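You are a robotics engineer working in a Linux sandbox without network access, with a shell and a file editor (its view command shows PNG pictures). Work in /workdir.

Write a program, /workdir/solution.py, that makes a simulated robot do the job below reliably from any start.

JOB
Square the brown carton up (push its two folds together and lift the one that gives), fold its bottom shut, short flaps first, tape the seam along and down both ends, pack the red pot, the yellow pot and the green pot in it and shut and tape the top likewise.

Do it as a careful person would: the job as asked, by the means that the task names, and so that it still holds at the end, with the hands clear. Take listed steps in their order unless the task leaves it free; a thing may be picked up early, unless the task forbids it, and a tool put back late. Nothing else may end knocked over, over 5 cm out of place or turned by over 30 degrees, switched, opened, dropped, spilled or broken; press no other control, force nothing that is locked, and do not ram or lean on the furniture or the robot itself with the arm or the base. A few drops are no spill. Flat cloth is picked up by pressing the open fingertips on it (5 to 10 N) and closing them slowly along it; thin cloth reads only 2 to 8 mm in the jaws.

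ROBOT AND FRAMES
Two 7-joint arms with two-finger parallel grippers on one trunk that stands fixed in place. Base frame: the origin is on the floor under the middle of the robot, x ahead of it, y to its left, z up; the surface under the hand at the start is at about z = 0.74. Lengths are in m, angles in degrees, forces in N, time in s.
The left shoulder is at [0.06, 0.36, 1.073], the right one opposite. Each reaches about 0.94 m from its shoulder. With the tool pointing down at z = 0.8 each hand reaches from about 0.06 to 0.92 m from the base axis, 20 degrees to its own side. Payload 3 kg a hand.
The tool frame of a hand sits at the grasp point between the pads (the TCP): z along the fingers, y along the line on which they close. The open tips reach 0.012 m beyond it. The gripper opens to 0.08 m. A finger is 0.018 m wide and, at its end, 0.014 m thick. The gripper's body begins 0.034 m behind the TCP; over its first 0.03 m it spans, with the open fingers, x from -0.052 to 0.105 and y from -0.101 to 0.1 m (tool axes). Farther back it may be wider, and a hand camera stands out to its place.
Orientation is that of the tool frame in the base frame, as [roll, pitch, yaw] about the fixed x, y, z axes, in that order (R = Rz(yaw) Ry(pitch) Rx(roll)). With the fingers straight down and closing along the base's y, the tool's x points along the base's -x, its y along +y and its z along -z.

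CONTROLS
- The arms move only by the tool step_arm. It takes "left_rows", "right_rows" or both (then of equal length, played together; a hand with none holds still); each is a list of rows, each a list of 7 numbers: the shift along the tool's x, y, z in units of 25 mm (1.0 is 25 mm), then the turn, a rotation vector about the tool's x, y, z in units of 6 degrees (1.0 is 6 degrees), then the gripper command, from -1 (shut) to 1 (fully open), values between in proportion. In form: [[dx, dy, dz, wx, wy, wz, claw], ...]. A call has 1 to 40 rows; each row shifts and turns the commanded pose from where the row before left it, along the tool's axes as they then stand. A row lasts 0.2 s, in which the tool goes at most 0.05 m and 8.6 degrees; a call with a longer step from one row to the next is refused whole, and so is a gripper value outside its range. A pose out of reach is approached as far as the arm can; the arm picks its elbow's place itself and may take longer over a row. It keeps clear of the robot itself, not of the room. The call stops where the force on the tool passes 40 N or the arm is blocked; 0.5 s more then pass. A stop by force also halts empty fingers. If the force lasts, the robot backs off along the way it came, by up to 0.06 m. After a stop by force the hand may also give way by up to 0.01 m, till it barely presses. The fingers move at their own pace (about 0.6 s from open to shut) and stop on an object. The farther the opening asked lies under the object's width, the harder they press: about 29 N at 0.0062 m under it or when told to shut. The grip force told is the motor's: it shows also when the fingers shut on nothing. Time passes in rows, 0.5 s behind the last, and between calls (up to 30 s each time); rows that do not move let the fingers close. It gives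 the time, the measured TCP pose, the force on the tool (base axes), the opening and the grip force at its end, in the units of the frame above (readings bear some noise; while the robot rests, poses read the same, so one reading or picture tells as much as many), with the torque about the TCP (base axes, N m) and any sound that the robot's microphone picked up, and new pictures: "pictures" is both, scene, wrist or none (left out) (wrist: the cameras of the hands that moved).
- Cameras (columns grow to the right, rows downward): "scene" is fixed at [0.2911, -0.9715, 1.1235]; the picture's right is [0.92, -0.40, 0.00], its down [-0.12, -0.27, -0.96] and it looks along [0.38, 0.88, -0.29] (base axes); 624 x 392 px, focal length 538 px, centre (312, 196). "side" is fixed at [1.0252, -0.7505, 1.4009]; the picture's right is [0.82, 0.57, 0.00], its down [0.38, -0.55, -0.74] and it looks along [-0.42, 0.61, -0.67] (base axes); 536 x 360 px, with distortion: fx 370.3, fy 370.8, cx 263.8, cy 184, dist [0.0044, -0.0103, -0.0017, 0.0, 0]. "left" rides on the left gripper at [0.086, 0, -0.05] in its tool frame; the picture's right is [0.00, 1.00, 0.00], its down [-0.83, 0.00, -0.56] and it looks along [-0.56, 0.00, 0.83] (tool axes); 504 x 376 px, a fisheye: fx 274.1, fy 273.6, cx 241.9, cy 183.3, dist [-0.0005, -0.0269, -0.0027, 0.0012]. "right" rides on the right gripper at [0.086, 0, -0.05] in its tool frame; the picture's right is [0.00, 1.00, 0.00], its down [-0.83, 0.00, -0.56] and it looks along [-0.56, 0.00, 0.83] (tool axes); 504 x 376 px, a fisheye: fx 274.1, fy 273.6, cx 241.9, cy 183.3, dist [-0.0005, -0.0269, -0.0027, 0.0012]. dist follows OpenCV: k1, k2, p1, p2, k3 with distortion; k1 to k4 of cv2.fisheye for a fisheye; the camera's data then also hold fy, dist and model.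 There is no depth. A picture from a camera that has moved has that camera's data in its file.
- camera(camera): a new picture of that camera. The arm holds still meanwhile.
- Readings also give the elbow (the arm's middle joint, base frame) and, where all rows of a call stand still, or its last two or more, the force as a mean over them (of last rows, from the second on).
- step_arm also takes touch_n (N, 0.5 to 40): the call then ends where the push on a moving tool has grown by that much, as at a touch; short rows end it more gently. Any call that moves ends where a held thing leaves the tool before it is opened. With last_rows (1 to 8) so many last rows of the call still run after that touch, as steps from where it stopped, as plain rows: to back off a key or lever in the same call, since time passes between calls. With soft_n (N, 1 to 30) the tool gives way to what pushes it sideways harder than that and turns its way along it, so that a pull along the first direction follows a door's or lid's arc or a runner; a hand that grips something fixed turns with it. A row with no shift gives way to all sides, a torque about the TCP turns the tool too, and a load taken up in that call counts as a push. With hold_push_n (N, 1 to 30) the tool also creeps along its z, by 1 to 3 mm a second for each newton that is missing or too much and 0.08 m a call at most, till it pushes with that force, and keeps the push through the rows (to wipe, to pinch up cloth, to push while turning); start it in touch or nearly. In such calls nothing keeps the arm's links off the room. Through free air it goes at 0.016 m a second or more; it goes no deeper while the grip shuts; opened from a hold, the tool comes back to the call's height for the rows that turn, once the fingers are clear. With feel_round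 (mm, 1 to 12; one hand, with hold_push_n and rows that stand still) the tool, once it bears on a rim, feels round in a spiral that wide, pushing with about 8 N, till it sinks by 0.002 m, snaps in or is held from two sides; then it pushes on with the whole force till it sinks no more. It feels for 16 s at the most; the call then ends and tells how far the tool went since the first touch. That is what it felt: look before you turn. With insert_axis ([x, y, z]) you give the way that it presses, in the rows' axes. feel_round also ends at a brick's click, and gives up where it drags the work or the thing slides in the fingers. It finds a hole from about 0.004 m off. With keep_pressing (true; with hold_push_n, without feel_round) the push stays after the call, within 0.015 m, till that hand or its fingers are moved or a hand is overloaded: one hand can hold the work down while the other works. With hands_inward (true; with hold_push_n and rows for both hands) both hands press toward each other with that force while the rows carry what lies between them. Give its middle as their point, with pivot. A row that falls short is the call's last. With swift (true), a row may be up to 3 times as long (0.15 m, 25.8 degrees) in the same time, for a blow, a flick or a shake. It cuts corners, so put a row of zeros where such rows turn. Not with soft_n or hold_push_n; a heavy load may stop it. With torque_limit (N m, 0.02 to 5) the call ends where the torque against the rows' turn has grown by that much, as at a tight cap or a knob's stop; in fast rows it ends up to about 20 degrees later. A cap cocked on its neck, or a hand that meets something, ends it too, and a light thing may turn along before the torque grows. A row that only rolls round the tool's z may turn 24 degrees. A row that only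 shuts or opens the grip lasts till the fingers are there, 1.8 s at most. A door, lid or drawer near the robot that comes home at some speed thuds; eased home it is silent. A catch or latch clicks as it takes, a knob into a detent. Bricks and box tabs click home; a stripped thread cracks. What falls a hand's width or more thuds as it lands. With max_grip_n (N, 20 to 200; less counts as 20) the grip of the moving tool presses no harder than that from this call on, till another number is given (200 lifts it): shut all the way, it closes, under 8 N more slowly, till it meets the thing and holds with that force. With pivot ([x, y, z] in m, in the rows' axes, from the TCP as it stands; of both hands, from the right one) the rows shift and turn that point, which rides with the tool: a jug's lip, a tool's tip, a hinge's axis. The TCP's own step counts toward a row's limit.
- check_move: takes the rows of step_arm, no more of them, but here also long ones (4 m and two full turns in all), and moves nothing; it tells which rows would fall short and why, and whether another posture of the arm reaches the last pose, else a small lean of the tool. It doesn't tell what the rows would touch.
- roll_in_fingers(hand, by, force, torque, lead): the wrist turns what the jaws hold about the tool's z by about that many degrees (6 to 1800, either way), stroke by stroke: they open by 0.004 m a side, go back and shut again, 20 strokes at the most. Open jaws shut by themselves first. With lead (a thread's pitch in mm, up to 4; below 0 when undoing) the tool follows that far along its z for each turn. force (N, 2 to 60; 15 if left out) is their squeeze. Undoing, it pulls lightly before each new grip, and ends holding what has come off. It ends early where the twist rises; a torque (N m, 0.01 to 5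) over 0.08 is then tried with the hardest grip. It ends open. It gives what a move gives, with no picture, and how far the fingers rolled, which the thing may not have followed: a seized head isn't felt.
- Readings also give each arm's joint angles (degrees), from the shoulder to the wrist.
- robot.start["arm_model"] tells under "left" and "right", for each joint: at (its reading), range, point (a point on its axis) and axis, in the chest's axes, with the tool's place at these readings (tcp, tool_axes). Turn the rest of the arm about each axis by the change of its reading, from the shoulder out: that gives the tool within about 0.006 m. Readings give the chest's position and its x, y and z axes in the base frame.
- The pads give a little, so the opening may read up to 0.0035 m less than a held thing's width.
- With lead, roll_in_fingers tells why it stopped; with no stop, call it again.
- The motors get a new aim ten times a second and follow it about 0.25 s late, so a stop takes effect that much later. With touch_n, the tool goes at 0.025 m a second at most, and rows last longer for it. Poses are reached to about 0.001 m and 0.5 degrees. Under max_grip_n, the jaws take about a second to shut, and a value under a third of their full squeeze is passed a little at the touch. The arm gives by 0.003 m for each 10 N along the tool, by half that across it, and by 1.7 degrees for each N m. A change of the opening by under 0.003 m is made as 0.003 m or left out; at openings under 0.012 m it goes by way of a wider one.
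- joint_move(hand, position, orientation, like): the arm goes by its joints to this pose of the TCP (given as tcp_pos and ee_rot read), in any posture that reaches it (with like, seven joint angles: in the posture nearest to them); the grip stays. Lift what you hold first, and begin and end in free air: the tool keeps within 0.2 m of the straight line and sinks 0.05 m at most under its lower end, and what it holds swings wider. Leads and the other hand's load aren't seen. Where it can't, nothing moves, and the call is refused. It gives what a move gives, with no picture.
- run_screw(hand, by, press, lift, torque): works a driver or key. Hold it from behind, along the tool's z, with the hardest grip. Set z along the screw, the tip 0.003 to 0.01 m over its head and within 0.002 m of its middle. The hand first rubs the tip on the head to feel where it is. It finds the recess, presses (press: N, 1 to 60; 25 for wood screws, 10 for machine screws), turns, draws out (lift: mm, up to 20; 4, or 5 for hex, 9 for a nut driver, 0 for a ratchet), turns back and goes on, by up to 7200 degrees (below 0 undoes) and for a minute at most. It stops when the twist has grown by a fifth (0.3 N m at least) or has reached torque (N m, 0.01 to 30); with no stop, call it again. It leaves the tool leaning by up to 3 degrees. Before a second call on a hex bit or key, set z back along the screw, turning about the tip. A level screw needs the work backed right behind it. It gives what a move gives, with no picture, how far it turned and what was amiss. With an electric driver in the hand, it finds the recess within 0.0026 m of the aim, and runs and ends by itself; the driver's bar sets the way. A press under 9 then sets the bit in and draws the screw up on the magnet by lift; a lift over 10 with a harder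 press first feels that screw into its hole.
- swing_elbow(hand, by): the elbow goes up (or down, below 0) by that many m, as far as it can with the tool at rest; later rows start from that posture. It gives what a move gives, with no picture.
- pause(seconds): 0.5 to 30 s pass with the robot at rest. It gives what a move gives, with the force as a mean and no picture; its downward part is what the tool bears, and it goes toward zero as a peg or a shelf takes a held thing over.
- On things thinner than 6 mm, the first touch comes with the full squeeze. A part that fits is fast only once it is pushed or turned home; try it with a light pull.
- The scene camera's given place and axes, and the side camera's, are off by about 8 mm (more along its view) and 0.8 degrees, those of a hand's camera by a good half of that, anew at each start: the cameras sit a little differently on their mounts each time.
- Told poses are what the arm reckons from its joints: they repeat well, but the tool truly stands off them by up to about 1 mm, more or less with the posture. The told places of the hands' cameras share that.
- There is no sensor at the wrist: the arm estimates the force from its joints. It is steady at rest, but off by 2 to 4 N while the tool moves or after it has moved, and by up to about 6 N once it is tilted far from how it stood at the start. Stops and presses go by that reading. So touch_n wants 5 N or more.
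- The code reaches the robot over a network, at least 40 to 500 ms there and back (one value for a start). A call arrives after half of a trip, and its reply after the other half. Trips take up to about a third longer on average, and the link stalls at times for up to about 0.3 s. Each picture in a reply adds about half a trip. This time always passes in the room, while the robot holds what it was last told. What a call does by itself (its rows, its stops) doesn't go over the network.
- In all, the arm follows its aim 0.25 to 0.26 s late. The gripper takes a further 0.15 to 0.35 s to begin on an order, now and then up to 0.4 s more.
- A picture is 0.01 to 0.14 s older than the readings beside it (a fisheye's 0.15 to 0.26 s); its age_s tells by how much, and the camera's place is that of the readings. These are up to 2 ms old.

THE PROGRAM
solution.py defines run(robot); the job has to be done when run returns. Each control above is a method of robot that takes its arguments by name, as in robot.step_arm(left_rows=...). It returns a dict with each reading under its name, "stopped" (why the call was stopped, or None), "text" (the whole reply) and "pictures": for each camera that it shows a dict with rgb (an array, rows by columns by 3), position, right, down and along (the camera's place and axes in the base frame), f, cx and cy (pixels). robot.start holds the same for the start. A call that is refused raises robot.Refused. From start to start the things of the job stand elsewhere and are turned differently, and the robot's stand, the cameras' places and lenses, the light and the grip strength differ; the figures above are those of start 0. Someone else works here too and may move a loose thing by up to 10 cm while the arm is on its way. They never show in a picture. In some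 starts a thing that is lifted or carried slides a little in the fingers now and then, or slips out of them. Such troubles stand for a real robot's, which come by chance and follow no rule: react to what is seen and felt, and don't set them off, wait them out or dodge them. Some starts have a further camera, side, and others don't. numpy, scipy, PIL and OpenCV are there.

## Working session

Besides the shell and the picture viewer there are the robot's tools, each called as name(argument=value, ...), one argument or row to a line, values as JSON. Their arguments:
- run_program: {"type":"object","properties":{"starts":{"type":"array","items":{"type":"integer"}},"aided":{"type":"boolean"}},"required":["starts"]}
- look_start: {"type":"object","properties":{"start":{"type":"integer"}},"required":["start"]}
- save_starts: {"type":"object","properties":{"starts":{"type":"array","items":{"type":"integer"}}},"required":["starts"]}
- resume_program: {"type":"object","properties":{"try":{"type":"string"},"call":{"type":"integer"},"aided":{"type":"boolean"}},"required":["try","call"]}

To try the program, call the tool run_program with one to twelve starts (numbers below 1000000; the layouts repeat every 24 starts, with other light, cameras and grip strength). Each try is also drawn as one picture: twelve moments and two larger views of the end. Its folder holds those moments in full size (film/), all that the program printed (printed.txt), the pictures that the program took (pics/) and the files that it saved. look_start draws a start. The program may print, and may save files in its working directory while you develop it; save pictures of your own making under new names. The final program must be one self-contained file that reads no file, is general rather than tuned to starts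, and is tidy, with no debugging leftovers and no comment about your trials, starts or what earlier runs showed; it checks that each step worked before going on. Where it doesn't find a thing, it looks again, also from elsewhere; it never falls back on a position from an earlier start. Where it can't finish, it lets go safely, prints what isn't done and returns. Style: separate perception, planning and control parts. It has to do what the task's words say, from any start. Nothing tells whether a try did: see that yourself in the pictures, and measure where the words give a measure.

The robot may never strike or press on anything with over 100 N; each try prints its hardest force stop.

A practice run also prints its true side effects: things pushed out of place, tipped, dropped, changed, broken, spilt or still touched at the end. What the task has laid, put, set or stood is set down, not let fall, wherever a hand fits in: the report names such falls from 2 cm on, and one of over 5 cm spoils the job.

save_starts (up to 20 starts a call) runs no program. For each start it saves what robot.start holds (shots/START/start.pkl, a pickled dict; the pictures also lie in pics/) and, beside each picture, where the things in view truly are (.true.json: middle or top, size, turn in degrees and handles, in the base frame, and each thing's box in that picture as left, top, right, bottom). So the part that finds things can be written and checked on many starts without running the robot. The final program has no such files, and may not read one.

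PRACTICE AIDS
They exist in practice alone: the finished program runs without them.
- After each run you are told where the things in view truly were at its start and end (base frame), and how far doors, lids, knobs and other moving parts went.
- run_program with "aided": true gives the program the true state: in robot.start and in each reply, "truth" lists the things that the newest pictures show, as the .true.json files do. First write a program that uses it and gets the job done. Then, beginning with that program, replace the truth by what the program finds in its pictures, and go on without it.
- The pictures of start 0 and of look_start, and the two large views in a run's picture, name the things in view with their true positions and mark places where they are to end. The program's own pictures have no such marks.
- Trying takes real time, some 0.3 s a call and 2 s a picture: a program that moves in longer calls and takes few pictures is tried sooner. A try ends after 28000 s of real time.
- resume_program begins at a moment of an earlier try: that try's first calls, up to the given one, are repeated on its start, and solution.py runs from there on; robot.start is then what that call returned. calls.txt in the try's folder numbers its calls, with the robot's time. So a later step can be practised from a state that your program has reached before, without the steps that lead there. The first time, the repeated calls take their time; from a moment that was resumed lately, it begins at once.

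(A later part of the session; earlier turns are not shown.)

```bash
cd /workdir && wc -l src/*.py dev/*.py && cat build.sh
```

```text
   309 src/1_common.py
   340 src/2_perception.py
   726 src/3_planning.py
    79 src/4_control.py
   482 src/5_job.py
    10 src/6_run.py
   118 dev/base.py
    34 dev/cam.py
    18 dev/dbg.py
    16 dev/e1.py
    21 dev/e10.py
    14 dev/e11.py
     7 dev/e12.py
    35 dev/e13.py
    19 dev/e14.py
    13 dev/e15.py
    35 dev/e16.py
    22 dev/e17.py
    27 dev/e18.py
    14 dev/e19.py
    21 dev/e2.py
    26 dev/e20.py
    27 dev/e21.py
    19 dev/e22.py
    27 dev/e23.py
    21 dev/e24.py
    19 dev/e25.py
    34 dev/e26.py
    17 dev/e27.py
    19 dev/e28.py
    16 dev/e29.py
    27 dev/e3.py
    20 dev/e4.py
    17 dev/e5.py
    16 dev/e6.py
    33 dev/e7.py
     9 dev/e8.py
    36 dev/e9.py
   112 dev/harness.py
    73 dev/kin.py
     9 dev/snap.py
    55 dev/steps1.py
    20 dev/why.py
    18 dev/x1.py
  3030 total
#!/bin/bash
# ./build.sh dev [LAST]  -> harness build ; ./build.sh exp FILE -> harness + experiment(job) ; ./build.sh -> final
cd /workdir
if [ "$1" = dev ]; then (cat src/[1-5]_*.py dev/why.py dev/harness.py; echo "LAST = ${2:-99}") > solution.py
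elif [ "$1" = exp ]; then (cat src/[1-5]_*.py dev/why.py dev/harness.py $2; echo "LAST = ${3:-99}") > solution.py
else cat src/[1-6]_*.py > solution.py; fi
python3 -m py_compile solution.py && wc -l solution.py
```

```bash
cd /workdir && cat src/1_common.py src/4_control.py
```

```text
"""Squares up a flat carton, tapes its bottom, packs three pots and tapes its top.

Parts: geometry and sizes, perception (hand cameras), planning (arms, room, places,
tool paths), control (the robot's calls) and the job that ties them together.
Lengths are in m, angles in degrees, and all places are in the base frame.
"""
import collections
import contextlib
import copy
import functools
import itertools
import math
from dataclasses import dataclass, field, replace

import cv2
import numpy as np
from scipy.spatial.transform import Rotation

# ======================================================================================
# Geometry and sizes
# ======================================================================================

X, Y, Z = np.eye(3)
HANDS = ("left", "right")
POTS = ("red", "yellow", "green")

TABLE = 0.74                                   # height of the table top
LENGTH, WIDTH, HEIGHT = 0.22, 0.15, 0.102      # inside of the carton
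CARD = 0.003                                   # thickness of its board
FLAP = 0.076                                   # from a flap's hinge to its free edge
SHORT_DROP = 0.004                             # the short flaps hinge that far under the rim
POT_RADIUS, POT_HEIGHT = 0.0275, 0.04
GUN_MIDDLE = TABLE + 0.029                     # height of the lying gun's middle plane
ROLL, ROLLER = (0.129, 0.027), (0.234, -0.032)  # ahead and left of the handle's middle
GUN_GRIP = 0.063                               # the grip, as near the heavy roll as fingers fit


class Failure(Exception):
    """A step did not work."""


class Touch(Failure):
    """A careful move ended at a touch."""


class Refusal(Failure):
    """The robot would not make a move."""


def vec(*values):
    return np.array(values, float)


def unit(v):
    return np.asarray(v, float) / np.linalg.norm(v)


def sind(angle):
    return math.sin(math.radians(angle))


def cosd(angle):
    return math.cos(math.radians(angle))


def wrap(angle, period=360.0):
    return (angle + period / 2) % period - period / 2


def heading(yaw):
    """The level unit vector with that yaw."""
    return vec(cosd(yaw), sind(yaw), 0)


def yaw_of(v):
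    return math.degrees(math.atan2(v[1], v[0]))


def at_height(point, z):
    return vec(point[0], point[1], z)


def apart(p, q):
    """The distance of two points as seen from above."""
    return math.hypot(p[0] - q[0], p[1] - q[1])


def turn(axis, angle):
    return Rotation.from_rotvec(unit(axis) * angle, degrees=True).as_matrix()


def rotvec(matrix):
    return Rotation.from_matrix(matrix).as_rotvec()


def euler(axes):
    """Roll, pitch and yaw of these axes."""
    yaw = yaw_of(axes[:, 0]) if apart(axes[:, 0], Z) > 1e-6 else 0.0
    rest = turn(Z, -yaw) @ axes
    return [math.degrees(math.atan2(-rest[1, 2], rest[1, 1])), math.degrees(math.atan2(-rest[2, 0], rest[0, 0])), yaw]


def frame(z, x):
    """Axes (as columns) with that z and an x as near as can be to the given one."""
    z = unit(z)
    x = unit(x - z * np.dot(x, z))
    return np.column_stack([x, np.cross(z, x), z])


def leaning(toward, lean):
    """Tool axes with the camera on the side `toward` and the wrist leaning to that side."""
    return frame(-Z * cosd(lean) - toward * sind(lean), toward)


@dataclass
class Thing:
    """Something that lies or stands on the table."""
    x: float
    y: float
    yaw: float = 0.0

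    @property
    def ahead(self):
        return heading(self.yaw)

    @property
    def left(self):
        return heading(self.yaw + 90)

    def point(self, ahead=0.0, left=0.0, z=TABLE):
        return vec(self.x, self.y, z) + ahead * self.ahead + left * self.left


@dataclass
class Tube(Thing):
    """The carton on its side: the middle of the wall beneath, with the right fold ahead."""
    skew: float = 2.3                          # 0 is flat and 90 square

    def solids(self):
        slant = WIDTH / 2 * (self.ahead * cosd(self.skew) + Z * sind(self.skew))
        return carton_solids(self.point(z=TABLE + CARD) + slant, self.ahead, Z, self.left,
                             self.skew, [0] * 4, [0] * 4)

    def freedom(self):
        """The values that a fit may change, and by how much."""
        return vec(self.x, self.y, self.yaw, self.skew), vec(0.02, 0.02, 8, min(self.skew / 3, 10))

    def changed(self, values):
        return Tube(*values)


@dataclass
class Box(Thing):
    """The carton standing, with its seam ahead. Flap angles count inward from upright."""
    skew: float = 90.0
    closed_below: bool = False
    long_flaps: tuple = (0.0, 0.0)             # right, left
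    short_flaps: tuple = (0.0, 0.0)            # far, near

    @property
    def rim(self):
        return TABLE + HEIGHT + (0.001 if self.closed_below else FLAP - 0.001)

    def solids(self):
        upper = [self.long_flaps[0], self.short_flaps[0], self.long_flaps[1], self.short_flaps[1]]
        solids = carton_solids(self.point(z=self.rim - HEIGHT / 2), self.ahead, self.left, Z,
                               self.skew, upper, [0] * 4)
        if not self.closed_below:
            return solids
        floor = Solid.block(self.point(-LENGTH / 2, -WIDTH / 2), LENGTH * self.ahead, WIDTH * self.left, CARD * Z)
        return [solid for i, solid in enumerate(solids) if i % 3 < 2] + [floor]

    def freedom(self):
        """The values that a fit may change, and by how much."""
        values = vec(self.x, self.y, self.yaw, self.skew, *self.long_flaps, *self.short_flaps)
        return values, vec(0.02, 0.02, 8, 0.2 if self.closed_below else 8, 10, 10, 10, 10)

    def changed(self, values):
        return Box(*values[:4], self.closed_below, tuple(values[4:6]), tuple(values[6:]))


@dataclass
class Room:
    """The table's near edge, the walls at its sides and the leaflet that stands on it."""
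    edge: float
    left: float
    right: float
    leaflet: Thing = None

    def region(self, margin):
        """The ranges of x and y in which things are looked for."""
        return (self.edge + margin, self.edge + 0.55), (self.right + margin, self.left - margin)

    def holds(self, points):
        """Whether the points lie over the table."""
        (near, far), (right, left) = self.region(0.01)
        x, y = points[..., 0], points[..., 1]
        return (x > near) & (x < far) & (y > right) & (y < left)


@dataclass
class Scene:
    """What is known of the room and of the loose things in it."""
    room: Room
    carton: Thing = None
    gun: Thing = None
    pots: dict = field(default_factory=dict)

    def solids(self):
        pots = [solid for pot in self.pots.values() for solid in pot_solids(pot)]
        return self.carton.solids() + lying_gun_solids(self.gun) + pots


class Solid:
    """A convex prism: a ring of corners, swept along a vector."""

    def __init__(self, ring, sweep):
        self.corners = np.vstack([ring, ring + sweep])

    @classmethod
    def block(cls, corner, a, b, c):
        return cls(corner + np.array([0 * a, a, a + b, b]), c)

    @classmethod
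    def cylinder(cls, foot, radius, height, axes=np.eye(3), sides=24):
        angles = np.arange(sides) * 2 * np.pi / sides
        ring = np.outer(np.cos(angles), axes[:, 0]) + np.outer(np.sin(angles), axes[:, 1])
        return cls(foot + radius * (1 + 3.3 / sides ** 2) * ring, height * axes[:, 2])

    def faces(self):
        """Outward normals and offsets: the sides, then the two ends."""
        k = len(self.corners) // 2
        ring = self.corners[:k]
        sides = np.roll(ring, -1, axis=0) - ring
        end = np.cross(sides[0], sides[1])
        normals = np.vstack([np.cross(sides, self.corners[k] - ring[0]), end, end])
        points = np.vstack([ring, ring[0], self.corners[k]])
        outward = np.sign(np.sum(normals * (points - self.corners.mean(axis=0)), axis=1))
        normals *= (outward / np.linalg.norm(normals, axis=1))[:, None]
        return normals, np.sum(normals * points, axis=1)

    def outline(self, eye):
        """The edges, as pairs of corner numbers, that bound the solid as seen from there."""
        normals, offsets = self.faces()
        seen = normals @ eye > offsets
        k = len(self.corners) // 2
        i = np.arange(k)
        j = (i + 1) % k
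        return np.vstack([np.c_[i, j][seen[i] != seen[k]],
                          np.c_[i + k, j + k][seen[i] != seen[k + 1]],
                          np.c_[j, j + k][seen[i] != seen[j]]])

    def range(self, eye, rays):
        """How far each ray goes till it meets the solid (infinite where it misses)."""
        normals, offsets = self.faces()
        rate = rays @ normals.T
        steps = (offsets - normals @ eye) / np.where(rate == 0, 1e-12, rate)
        enter = np.where(rate < 0, steps, 0).max(axis=-1)
        leave = np.where(rate >= 0, steps, np.inf).min(axis=-1)
        return np.where(enter < leave, enter, np.inf)


def carton_solids(middle, along, across, up, skew, upper, lower):
    """Walls and flaps; `upper` and `lower` hold four flap angles each, going round."""
    slant = WIDTH * (along * cosd(skew) + across * sind(skew))
    first = middle - (LENGTH * along + slant) / 2
    corners = [first, first + LENGTH * along, first + LENGTH * along + slant, first + slant]
    hand = np.dot(np.cross(along, across), up)
    solids = []
    for i, start in enumerate(corners):
        side = corners[(i + 1) % 4] - start
        way = unit(side)
        out = hand * np.cross(way, up)
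        solids.append(Solid.block(start - HEIGHT / 2 * up - 0.001 * way, side + 0.002 * way,
                                  HEIGHT * up, CARD * out))
        hinge = HEIGHT / 2 - SHORT_DROP * (i % 2)
        for end, angle in ((up, upper[i]), (-up, lower[i])):
            solids.append(Solid.block(
                start + 0.0027 * way + hinge * end, side - 0.0054 * way,
                FLAP * (end * cosd(angle) - out * sind(angle)),
                CARD * (out * cosd(angle) + end * sind(angle))))
    return solids


def pot_solids(pot, foot=TABLE):
    return [Solid.cylinder(pot.point(z=foot), POT_RADIUS - 0.0012, POT_HEIGHT - 0.01),
            Solid.cylinder(pot.point(z=foot + POT_HEIGHT - 0.01), POT_RADIUS, 0.01)]


def gun_solids(middle, axes):
    """Handle, roll and roller; the axes point ahead, to the roll's side and across."""
    def place(*offsets):
        return middle + axes @ vec(*offsets)
    half = [(0.0065, -0.017), (0.0105, -0.013), (0.0105, 0.013), (0.0065, 0.017)]
    ring = [place(-0.058, sign * a, sign * b) for sign in (1, -1) for a, b in half]
    return [Solid(np.array(ring), 0.118 * axes[:, 0]),
            Solid.cylinder(place(*ROLL, -0.0255), 0.0528, 0.051, axes),
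            Solid.cylinder(place(*ROLLER, -0.027), 0.012, 0.054, axes, sides=12)]


def lying_gun_solids(gun):
    return gun_solids(gun.point(z=GUN_MIDDLE), turn(Z, gun.yaw))


def leaflet_solids(leaflet):
    """The tent behind the middle of its front foot; ahead points away from the robot."""
    ring = np.array([leaflet.point(0, -0.21), leaflet.point(0.193, -0.21),
                     leaflet.point(0.0965, -0.21, TABLE + 0.265)])
    return [Solid(ring, 0.42 * leaflet.left)]


# ======================================================================================
# Control
# ======================================================================================

class Body:
    """Sends poses to the robot. Its rows act on the commanded pose, so that is kept here."""

    def __init__(self, robot):
        self.robot = robot
        self.readings = dict(robot.start)
        self.aim = {hand: self.pose(hand, self.opening(hand)) for hand in HANDS}

    def pose(self, hand, opening):
        axes = Rotation.from_euler("xyz", self.readings[hand + "_ee_rot"], degrees=True).as_matrix()
        return Pose(vec(*self.readings[hand + "_tcp_pos"]), axes, opening)

    def opening(self, hand):
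        return self.readings[hand + "_opening"]

    def postures(self):
        return {hand: vec(*self.readings[hand + "_joint angles"]) for hand in HANDS}

    def lag(self, hand, offset=np.zeros(3)):
        """By how much a point that rides with the tool is held back from its aim."""
        aim, real = self.aim[hand], self.pose(hand, 0)
        return aim.point - real.point + (aim.axes - real.axes) @ offset

    def call(self, name, **arguments):
        try:
            reply = getattr(self.robot, name)(**arguments)
        except self.robot.Refused as refusal:
            raise Refusal(f"the robot refused a move: {refusal}") from None
        self.readings.update(reply)
        trouble = reply.get("stopped") or next((key for key in reply if "out of reach" in key), None)
        if trouble:
            self.aim = {hand: self.pose(hand, self.aim[hand].opening) for hand in HANDS}
            raise (Touch if "as much as was asked" in trouble else Failure)(f"a move was cut short: {trouble}")
        return reply

    def row(self, start, goal):
        shift = start.axes.T @ (goal.point - start.point) / 0.025
        twist = np.degrees(rotvec(start.axes.T @ goal.axes)) / 6
        return [*map(float, shift), *map(float, twist), float(np.clip(goal.opening / 0.04 - 1, -1, 1))]

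    def move(self, ways, step=0.03, turn_step=8.0, rest=1, **options):
        """Follows the ways by so many metres and degrees a row, then rests for some rows."""
        paths = subdivide(self.aim, ways, step, turn_step)
        paths = {hand: [self.aim[hand], *path, *path[-1:] * rest] for hand, path in paths.items()}
        for first in range(0, len(next(iter(paths.values()))) - 1, 40):
            parts = {hand: path[first:first + 41] for hand, path in paths.items()}
            self.aim.update({hand: part[-1] for hand, part in parts.items()})
            self.call("step_arm", **{hand + "_rows": [self.row(*pair) for pair in zip(part, part[1:])]
                                     for hand, part in parts.items()}, **options)

    def creep(self, ways):
        """Follows ways that should be free; a touch ends the move."""
        self.move(ways, 0.01, touch_n=10)

    def settle(self, ways):
        """Lowers what is held along the ways, or till it touches down."""
        with contextlib.suppress(Touch):
            self.move(ways, 0.004, touch_n=7)

    def grip(self, hand, opening):
        self.move({hand: [shifted(self.aim[hand], 0, opening)]}, rest=4)

    def swing(self, hand, pose, posture):
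        """Goes to the pose by the joints; the grip stays."""
        before, self.aim[hand] = self.aim[hand], pose._replace(opening=self.aim[hand].opening)
        try:
            self.call("joint_move", hand=hand, position=pose.point.tolist(), orientation=euler(pose.axes), like=posture.tolist())
        except Refusal:
            self.aim[hand] = before
            raise

    def picture(self, hand):
        return self.call("camera", camera=hand)["pictures"][hand]
```

```bash
cd /workdir && cat src/5_job.py src/6_run.py
```

```text
# ======================================================================================
# The job
# ======================================================================================

class Job:
    """The steps of the job. Each looks first, acts, and raises Failure unless it worked."""

    def __init__(self, robot):
        self.body = Body(robot)
        self.planner = Planner(robot.start)
        self.mounts = {hand: np.zeros(6) for hand in HANDS}
        self.scene = self.place = None
        self.former = None              # the carton before a change that has not been checked yet
        self.gun_home = None            # where the gun belongs, while it is not there
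        self.held = {}                  # for each hand, the name of what it holds
        self.pot_grip = None            # the pose in which the held pot was taken
        self.packed = []

    # ---- getting about ----

    def enter(self, ways, touched=(), load=(), apart_till=None):
        """Brings the hands to the first poses of the ways, in postures that can follow them."""
        score, tracks = self.planner.postures(ways, self.body.postures(), self.scene, touched, load, apart_till)
        if score < -0.1:
            raise Failure("the arms cannot reach it")
        waiting = list(ways)
        while waiting:
            routes = ((hand, self.planner.route(hand, self.body.postures(), tracks[hand][0], self.scene, load))
                      for hand in waiting)
            hand, route = next(((hand, route) for hand, route in routes if route), (None, None))
            if not route:
                raise Failure("the arms find no free way")
            for posture in route[:-1]:
                self.swing(hand, posture)
            self.swing(hand, route[-1], ways[hand][0])
            waiting.remove(hand)
        self.body.move({hand: way[:1] for hand, way in ways.items()})

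    def swing(self, hand, posture, pose=None, halvings=3):
        """Goes to the posture; a way that the robot refuses is taken in shorter parts."""
        try:
            self.body.swing(hand, pose or Pose(*self.planner.arms[hand].chain(posture)[:2], 0), posture)
        except Refusal:
            if not halvings:
                raise
            self.swing(hand, (self.body.postures()[hand] + posture) / 2, None, halvings - 1)
            self.swing(hand, posture, pose, halvings - 1)

    def stand_off(self, *hands):
        ways = {hand: way for hand, way in stand_off(self.place).items() if hand in (hands or HANDS)
                and np.linalg.norm(way[0].point - self.body.aim[hand].point) > 0.001}
        if ways:
            self.enter(ways)

    # ---- looking ----

    def view(self, hand):
        return View(self.body.picture(hand), self.mounts[hand])

    def view_from(self, hand, poses):
        """A view from the first of the poses that the hand gets to easily, if there is one."""
        for pose in poses:
            if self.planner.postures({hand: [pose]}, self.body.postures(), self.scene)[0] > 0.5:
                self.enter({hand: [pose]})
                return [self.view(hand)]
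        return []

    def search_views(self, near):
        """More and more views of the table: from the hands' waiting places, from afar, from close by."""
        self.stand_off()
        views = [self.view(hand) for hand in HANDS]
        yield views
        self.enter(overview(0.05))
        views = views + [self.view(hand) for hand in HANDS]
        yield views
        for hand, azimuth in (("left", 100), ("right", -100), ("left", 180)):
            self.stand_off()
            views = views + self.view_from(hand, views_of(near.point(), azimuth, 25, 0.4))
            yield views

    def look_for(self, what, find, near):
        for views in self.search_views(near):
            found = find(views)
            if found:
                return found
        raise Failure(f"the {what} is not to be seen")

    def expect(self, carton):
        self.former, self.scene.carton = self.scene.carton, carton

    def see_carton(self, *others):
        """Finds the carton as it is expected, as it was before, or in one of the other shapes."""
        guesses = [guess for guess in (self.scene.carton, *others, self.former) if guess]
        self.scene.carton = self.look_for("carton", lambda views: find_carton(views, guesses, self.scene.room), guesses[0])
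        self.former = None
        return self.scene.carton

    def see_pot(self, colour):
        self.scene.pots[colour] = self.look_for(
            colour + " pot", lambda views: find_pot(views, colour, self.scene), self.scene.pots.get(colour, self.place))

    def see_gun(self):
        self.scene.gun = self.look_for("tape gun", lambda views: find_gun(views, self.scene.room), self.gun_home or self.place)

    def see_tape(self):
        """Whether tape runs along the seam and down both ends."""
        box = self.see_carton()
        views = [self.view(hand) for hand in HANDS]
        if not seam_is_taped(views, box):
            return False
        for hand, poses in end_views(box).items():
            views += self.view_from(hand, poses)
            self.stand_off(hand)
        return all(end_is_taped(views, box, side) for side in (1, -1))

    def check_carton(self):
        views = [self.view(hand) for hand in HANDS if hand not in self.held]
        if overlap(views, self.scene.carton.solids(), ["card", "orange"], self.scene.room) < 0.85:
            raise Failure("the carton has moved")

    # ---- taking hold and letting go ----

    def approach_carton(self, make):
        """Brings the hands through a manoeuvre's first two phases, which end close by the carton."""
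        plan = make(self.scene.carton)
        self.enter(joined(plan), ["carton"])
        self.check_carton()
        self.body.creep(list(plan.values())[1])
        self.check_carton()
        return plan

    def holds(self, hand):
        """Whether the fingers still stand as far apart as what they took is wide."""
        least, most = (0.018, 0.03) if self.held.get(hand) == "gun" else (0.047, 0.059)
        return hand in self.held and least < self.body.opening(hand) < most

    def check_held(self, hand):
        if not self.holds(hand):
            raise Failure("the hand has lost what it held")

    def take(self, hand, name, plan):
        self.body.grip(hand, 0)
        self.held[hand] = name
        self.check_held(hand)
        view = self.view(hand)
        self.body.move(plan["lift"], 0.025)
        self.check_held(hand)
        return view

    def set_down(self, hand, plan):
        self.view(hand)
        self.body.move(plan["lower"], 0.015)
        self.check_held(hand)
        self.body.settle(plan["set"])
        self.body.grip(hand, plan["off"][hand][0].opening)
        del self.held[hand]
        self.body.move(plan["off"], 0.02)

    def take_pot(self, colour, make):
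        """Looks at the pot from right above it, then grips and lifts it. Gives the hand and the plan."""
        ways = joined(make(self.scene.pots[colour]))
        hand, = ways
        self.enter(ways, [colour])
        pot = find_pot([self.view(hand)], colour, self.scene)
        if pot is None or apart(pot.point(), self.scene.pots[colour].point()) > 0.006:
            raise Failure(f"the {colour} pot has moved")
        plan = make(pot)
        self.body.creep(plan["grip"])
        if overlap([self.view(hand)], pot_solids(pot), [colour], self.scene.room) < 0.6:
            raise Failure(f"the {colour} pot has moved")
        self.pot_grip = self.body.aim[hand]
        del self.scene.pots[colour]
        self.take(hand, colour, plan)
        return hand, plan

    def move_pot(self, colour, make, spot):
        hand, plan = self.take_pot(colour, make)
        self.body.move(plan["carry"], 0.025)
        self.set_down(hand, plan)
        self.scene.pots[colour] = spot

    def take_gun(self):
        """Looks at the gun from right above it, then grips and lifts it. Gives its handle's look."""
        for _ in range(3):
            self.enter(joined(handle_gun(self.scene.gun), ["over", "grip", "lift"]), ["gun"])
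            expected, gun = self.scene.gun, find_gun([self.view("right")], self.scene.room)
            self.scene.gun = gun
            if gun is None or apart(gun.point(), expected.point()) < 0.01 and abs(wrap(gun.yaw - expected.yaw)) < 5:
                break
        else:
            raise Failure("the tape gun does not lie still")
        if gun is None:
            raise Failure("the tape gun has moved")
        plan = handle_gun(gun)
        self.body.creep(plan["grip"])
        if overlap([self.view("right")], lying_gun_solids(gun)[:1], ["red"], self.scene.room) < 0.7:
            raise Failure("the tape gun has moved")
        self.gun_home, self.scene.gun = self.gun_home or gun, None
        width = handle_width(self.take("right", "gun", plan))
        self.check_gun_straight(width)
        return width

    def check_gun_straight(self, width):
        self.check_held("right")
        if abs(handle_width(self.view("right")) - width) > 0.12 * width:
            raise Failure("the tape gun has slid in the fingers")

    def put_gun_back(self):
        plan = handle_gun(self.gun_home)
        self.enter(joined(plan, ["lift", "lower", "set", "off"]), load=GUN_BALLS)
        self.set_down("right", plan)
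        self.scene.gun, self.gun_home = self.gun_home, None

    def put_pot_back(self, hand):
        grip = self.pot_grip
        plan = put_pot(at_height(grip.point, TABLE), grip.axes, grip.point[2] - TABLE, 0.085, hand)
        self.enter(joined(plan), load=POT_BALLS)
        self.set_down(hand, plan)

    # ---- recovering ----

    def back_off(self, hand):
        """Takes a hand up and away from what it may touch."""
        pose, holding = self.body.aim[hand], hand in self.held
        if obstacles(self.scene).gap(hand_balls(*pose, GUN_BALLS if holding else ())) > 0.05:
            return
        if not holding:
            pose = shifted(pose, 0, max(pose.opening, min(self.body.opening(hand) + 0.02, OPEN)))
            self.body.grip(hand, pose.opening)
        level = pose.axes[2, 2] > -0.5 and not holding
        back = shifted(pose, -0.045 * pose.axes[:, 2] * level + 0.01 * Z)
        self.body.move({hand: [back, shifted(back, np.clip(1.03 - back.point[2], 0.04, 0.2) * Z)]}, 0.015)

    def let_go(self):
        """Takes the hands clear and puts back what they hold."""
        self.held = {hand: name for hand, name in self.held.items() if self.holds(hand)}
        for hand in HANDS:
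            with contextlib.suppress(Failure):
                self.back_off(hand)
        for hand, name in list(self.held.items()):
            if name == "gun":
                self.put_gun_back()
            else:
                self.put_pot_back(hand)

    def look_round(self):
        """Finds the loose things anew."""
        self.see_carton()
        if not self.scene.gun:
            self.see_gun()
        for colour in POTS:
            if colour not in self.packed:
                self.see_pot(colour)

    def attempt(self, step, tries=5):
        """Does a step; after a failure it lets go, looks round and tries again."""
        for number in range(tries + 1):
            try:
                if number and self.scene:
                    self.let_go()
                if number == tries:
                    break
                if number and self.place:
                    self.look_round()
                step()
                return True
            except Failure as failure:
                print(f"{failure}.".capitalize())
        return False

    # ---- the steps ----

    def survey(self):
        """Finds the room and the things, and learns the cameras' mounts from views all round."""
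        views = []
        for forward in (0.0, 0.08, -0.08):
            self.body.move(overview(forward), 0.04)
            views += [self.view(hand) for hand in HANDS]
            room = find_room(views)
            self.scene = Scene(room, find_carton(views, [Tube(room.edge + 0.2, (room.left + room.right) / 2 + 0.1, -90)],
                                                 room, 0.28, 60, 0.75), find_gun(views, room))
            if self.scene.carton and self.scene.gun:
                break
        else:
            raise Failure("the flat carton or the tape gun is not to be seen")
        self.place = work_place(self.scene)
        for hand, side, ahead in (("left", 1, -0.15), ("right", -1, 0.28)):
            target = self.scene.carton.point(ahead)
            target[0] = min(target[0], 0.7)
            toward = yaw_of(self.planner.arms[hand].pivots[0] - target)
            for aside, tilt, distance in ((-75, 30, 0.38), (75, 34, 0.34), (0, 22, 0.3)):
                views += self.view_from(hand, views_of(target, toward + side * aside, tilt, distance))
            self.stand_off(hand)
        self.scene, _ = calibrate(views, self.scene, list(self.mounts.values()))
        self.scene.room = find_room(views)
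        self.scene.pots = {colour: pot for colour in POTS if (pot := find_pot(views, colour, self.scene))}
        self.scene, agreement = calibrate(views, self.scene, list(self.mounts.values()))
        if agreement < 0.88:
            raise Failure("the pictures do not agree with each other")
        self.place = work_place(self.scene)

    def clear_pots(self):
        """Puts aside the pots that stand where the carton is to be worked on."""
        space = WorkSpace(opening_place(self.scene, self.place), self.place)
        for _ in range(8):
            for colour in POTS:
                self.see_pot(colour)
            if not next(parkings(self.scene, space), None):
                return
            for colour, spot in itertools.islice(parkings(self.scene, space), 8):
                if make := self.planner.choose(parking_moves(self.scene, colour, spot), colour, self.body.postures(), self.scene):
                    self.move_pot(colour, make, spot)
                    break
            else:
                raise Failure("the pots cannot be put aside")
        raise Failure("the pots stay in the way")

    def place_flat(self):
        """Slides the flat carton to where both hands have room at its folds."""
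        for _ in range(5):
            flat, goal = self.see_carton(), opening_place(self.scene, self.place)
            if apart(flat.point(), goal.point()) < 0.012 and abs(flat.yaw - goal.yaw) < 4:
                return
            plan = self.approach_carton(lambda carton: drag(carton, goal))
            self.body.move(plan["press"], 0.004)
            self.body.move(plan["slide"], 0.01, 3)
            self.body.move(plan["off"])
            self.expect(goal)
        raise Failure("the flat carton does not slide into place")

    def square_up(self):
        plan = self.approach_carton(square_up)
        self.body.move(plan["lift"], 0.005)
        self.body.move(plan["ease"], 0.012, rest=0)
        self.body.move(plan["straddle"])
        self.body.move(plan["raise"], 0.008, 3)
        self.body.move(plan["release"], 0.005, rest=0)
        self.body.move(plan["aside"], rest=0)
        self.body.move(plan["bend"], 0.008, 3)
        self.body.move(plan["back"], 0.008, rest=0)
        self.body.move(plan["off"])
        self.expect(replace(self.scene.carton, skew=75))
        if self.see_carton(replace(self.scene.carton, skew=40)).skew < 62:
            raise Failure("the carton did not open")

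    def stand_up(self):
        if isinstance(self.scene.carton, Tube):
            self.stand_off("left")
            plan = self.approach_carton(lambda tube: stand_up(tube, self.place))
            self.body.grip("right", 0)
            self.expect(replace(self.place, skew=self.scene.carton.skew))
            self.body.move(plan["swing"], 0.03, 6, rest=0)
            self.body.move(plan["set"], 0.008)
            self.body.grip("right", 0.03)
            self.body.move(plan["off"])
        if isinstance(self.see_carton(), Tube):
            raise Failure("the carton does not stand")

    def fold_short_flaps(self):
        plan = self.approach_carton(fold_short_flaps)
        self.body.move(plan["fold"], 0.007)
        self.body.move(plan["bend"], 0.007)
        self.body.move(plan["off"], 0.015)
        self.expect(replace(self.scene.carton, skew=88, short_flaps=(92, 92)))
        if min(self.see_carton().short_flaps) < 70:
            raise Failure("a short flap sprang back")

    def fold_long_flaps(self):
        plan = self.approach_carton(fold_long_flaps)
        self.body.move(plan["fold"], 0.008, 4)
        self.body.move(plan["off"], 0.02)
        self.expect(replace(self.scene.carton, skew=90, long_flaps=(45, 45)))
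        if min(self.see_carton().long_flaps) < 30:
            raise Failure("a long flap sprang back")

    def feel(self, way_for, inward, wanted, out=0.0):
        """Presses the roller on a face till it is held back by `wanted`. Gives how far out the face lay."""
        for _ in range(9):
            self.body.move(way_for(out), 0.004)
            excess = self.body.lag("right", ROLLER_IN_HAND) @ inward - wanted
            if abs(excess) < 0.0013:
                return out
            out += np.clip(1.2 * excess, -0.0035, 0.0035)
        raise Failure("the roller does not meet the carton")

    def lay_tape(self, handle):
        """The left hand holds the flaps, then the box, while the right one draws the gun over it."""
        hold = self.approach_carton(hold_flaps)
        self.body.move(hold["press"], 0.008)
        self.expect(replace(self.scene.carton, long_flaps=(90, 90)))
        box = self.scene.carton
        self.enter(joined(lay_tape(box)), ["carton"], GUN_BALLS, apart_till=12)
        self.check_gun_straight(handle)
        self.body.move(lay_tape(box)["ready"], 0.02)
        far = self.feel(lambda out: lay_tape(box, out)["far"], -box.ahead, 0.0068)
        self.body.move(lay_tape(box, far)["rise"], 0.005, rest=0)
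        top = self.feel(lambda out: lay_tape(box, far, out)["top"], -Z, 0.006)
        plan = lay_tape(box, far, top)
        self.body.move(plan["begin"], 0.005)
        self.body.move(hold["off"], rest=0)
        self.body.move(plan["seam"], 0.015)
        hold = hold_box(box)
        self.enter(joined(hold), ["carton"])
        self.body.move(hold["near"], rest=0)
        self.body.move(hold["press"], 0.005)
        self.body.move(plan["round"], 0.005, 6)
        near = self.feel(lambda out: lay_tape(box, far, top, out)["near"], box.ahead, 0.005, 0.005)
        plan = lay_tape(box, far, top, near)
        self.body.move(plan["down"], 0.005)
        self.body.move(plan["cut"], 0.004, 3)
        self.body.move(plan["off"], 0.012)
        self.body.move(hold["off"])

    def tape(self):
        done = self.see_tape()
        if self.gun_home or not done:
            handle = self.take_gun()
            if not done:
                self.lay_tape(handle)
            self.put_gun_back()
            if not self.see_tape():
                raise Failure("the tape does not run along the seam and down both ends")

    def turn_over(self):
        plan = self.approach_carton(turn_over)
        self.body.move(plan["clamp"], 0.005)
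        self.body.move(plan["lift"], 0.015)
        self.body.move(plan["turn"], 0.015, 6)
        self.body.move(plan["set"], 0.01)
        self.body.move(plan["off"], 0.015)
        box = self.scene.carton
        self.scene.carton = Box(box.x, box.y, box.yaw, closed_below=True)
        self.see_carton()

    def spread_long_flaps(self):
        plan = self.approach_carton(spread_long_flaps)
        self.body.move(plan["bend"], 0.01)
        self.body.move(plan["off"], 0.02)
        self.expect(replace(self.scene.carton, long_flaps=(-53, -53)))
        if max(self.see_carton().long_flaps) > -42:
            raise Failure("a long flap does not stay open")

    def fetching_move(self, colour, scene, least):
        return self.planner.choose(fetching_moves(scene.carton, len(self.packed)), colour, self.body.postures(), scene, least)

    def bring_to_box(self, colour):
        """Moves a pot to a spot from which it can be taken the way the box needs."""
        for spot in spots_by_box(self.scene, colour)[:10]:
            if self.fetching_move(colour, replace(self.scene, pots={**self.scene.pots, colour: spot}), 0.25):
                if make := self.planner.choose(parking_moves(self.scene, colour, spot), colour, self.body.postures(), self.scene):
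                    return self.move_pot(colour, make, spot)
        raise Failure(f"the {colour} pot cannot be reached")

    def pack(self, colour):
        for _ in range(3):
            self.see_pot(colour)
            if make := self.fetching_move(colour, self.scene, 0.12):
                break
            self.bring_to_box(colour)
        else:
            raise Failure(f"the {colour} pot cannot be reached")
        hand, _ = self.take_pot(colour, make)
        plan = packing_move(self.scene.carton, len(self.packed))
        self.enter(joined(plan), ["carton"], POT_BALLS)
        self.check_held(hand)
        self.set_down(hand, plan)
        if not pot_in_box([self.view(hand)], colour, self.scene.carton):
            raise Failure(f"the {colour} pot is not in the box")
        self.packed.append(colour)

    def steps(self):
        def shutting(end):
            return [(f"fold the short {end} flaps", self.fold_short_flaps),
                    (f"fold the long {end} flaps", self.fold_long_flaps), (f"tape the {end}", self.tape)]
        return [("find the things", self.survey), ("put the pots aside", self.clear_pots),
                ("lay the carton ready", self.place_flat), ("square the carton up", self.square_up),
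                ("stand it on end", self.stand_up), *shutting("bottom"), ("turn it over", self.turn_over),
                ("open its top", self.spread_long_flaps),
                *[(f"pack the {colour} pot", functools.partial(self.pack, colour)) for colour in POTS],
                *shutting("top")]


def run(robot):
    job = Job(robot)
    steps = job.steps()
    for number, (_, step) in enumerate(steps):
        if not job.attempt(step):
            print("Not done: " + ", ".join(name for name, _ in steps[number:]) + ".")
            return
    print("The pots are packed, and the carton is taped at its bottom and its top.")
```

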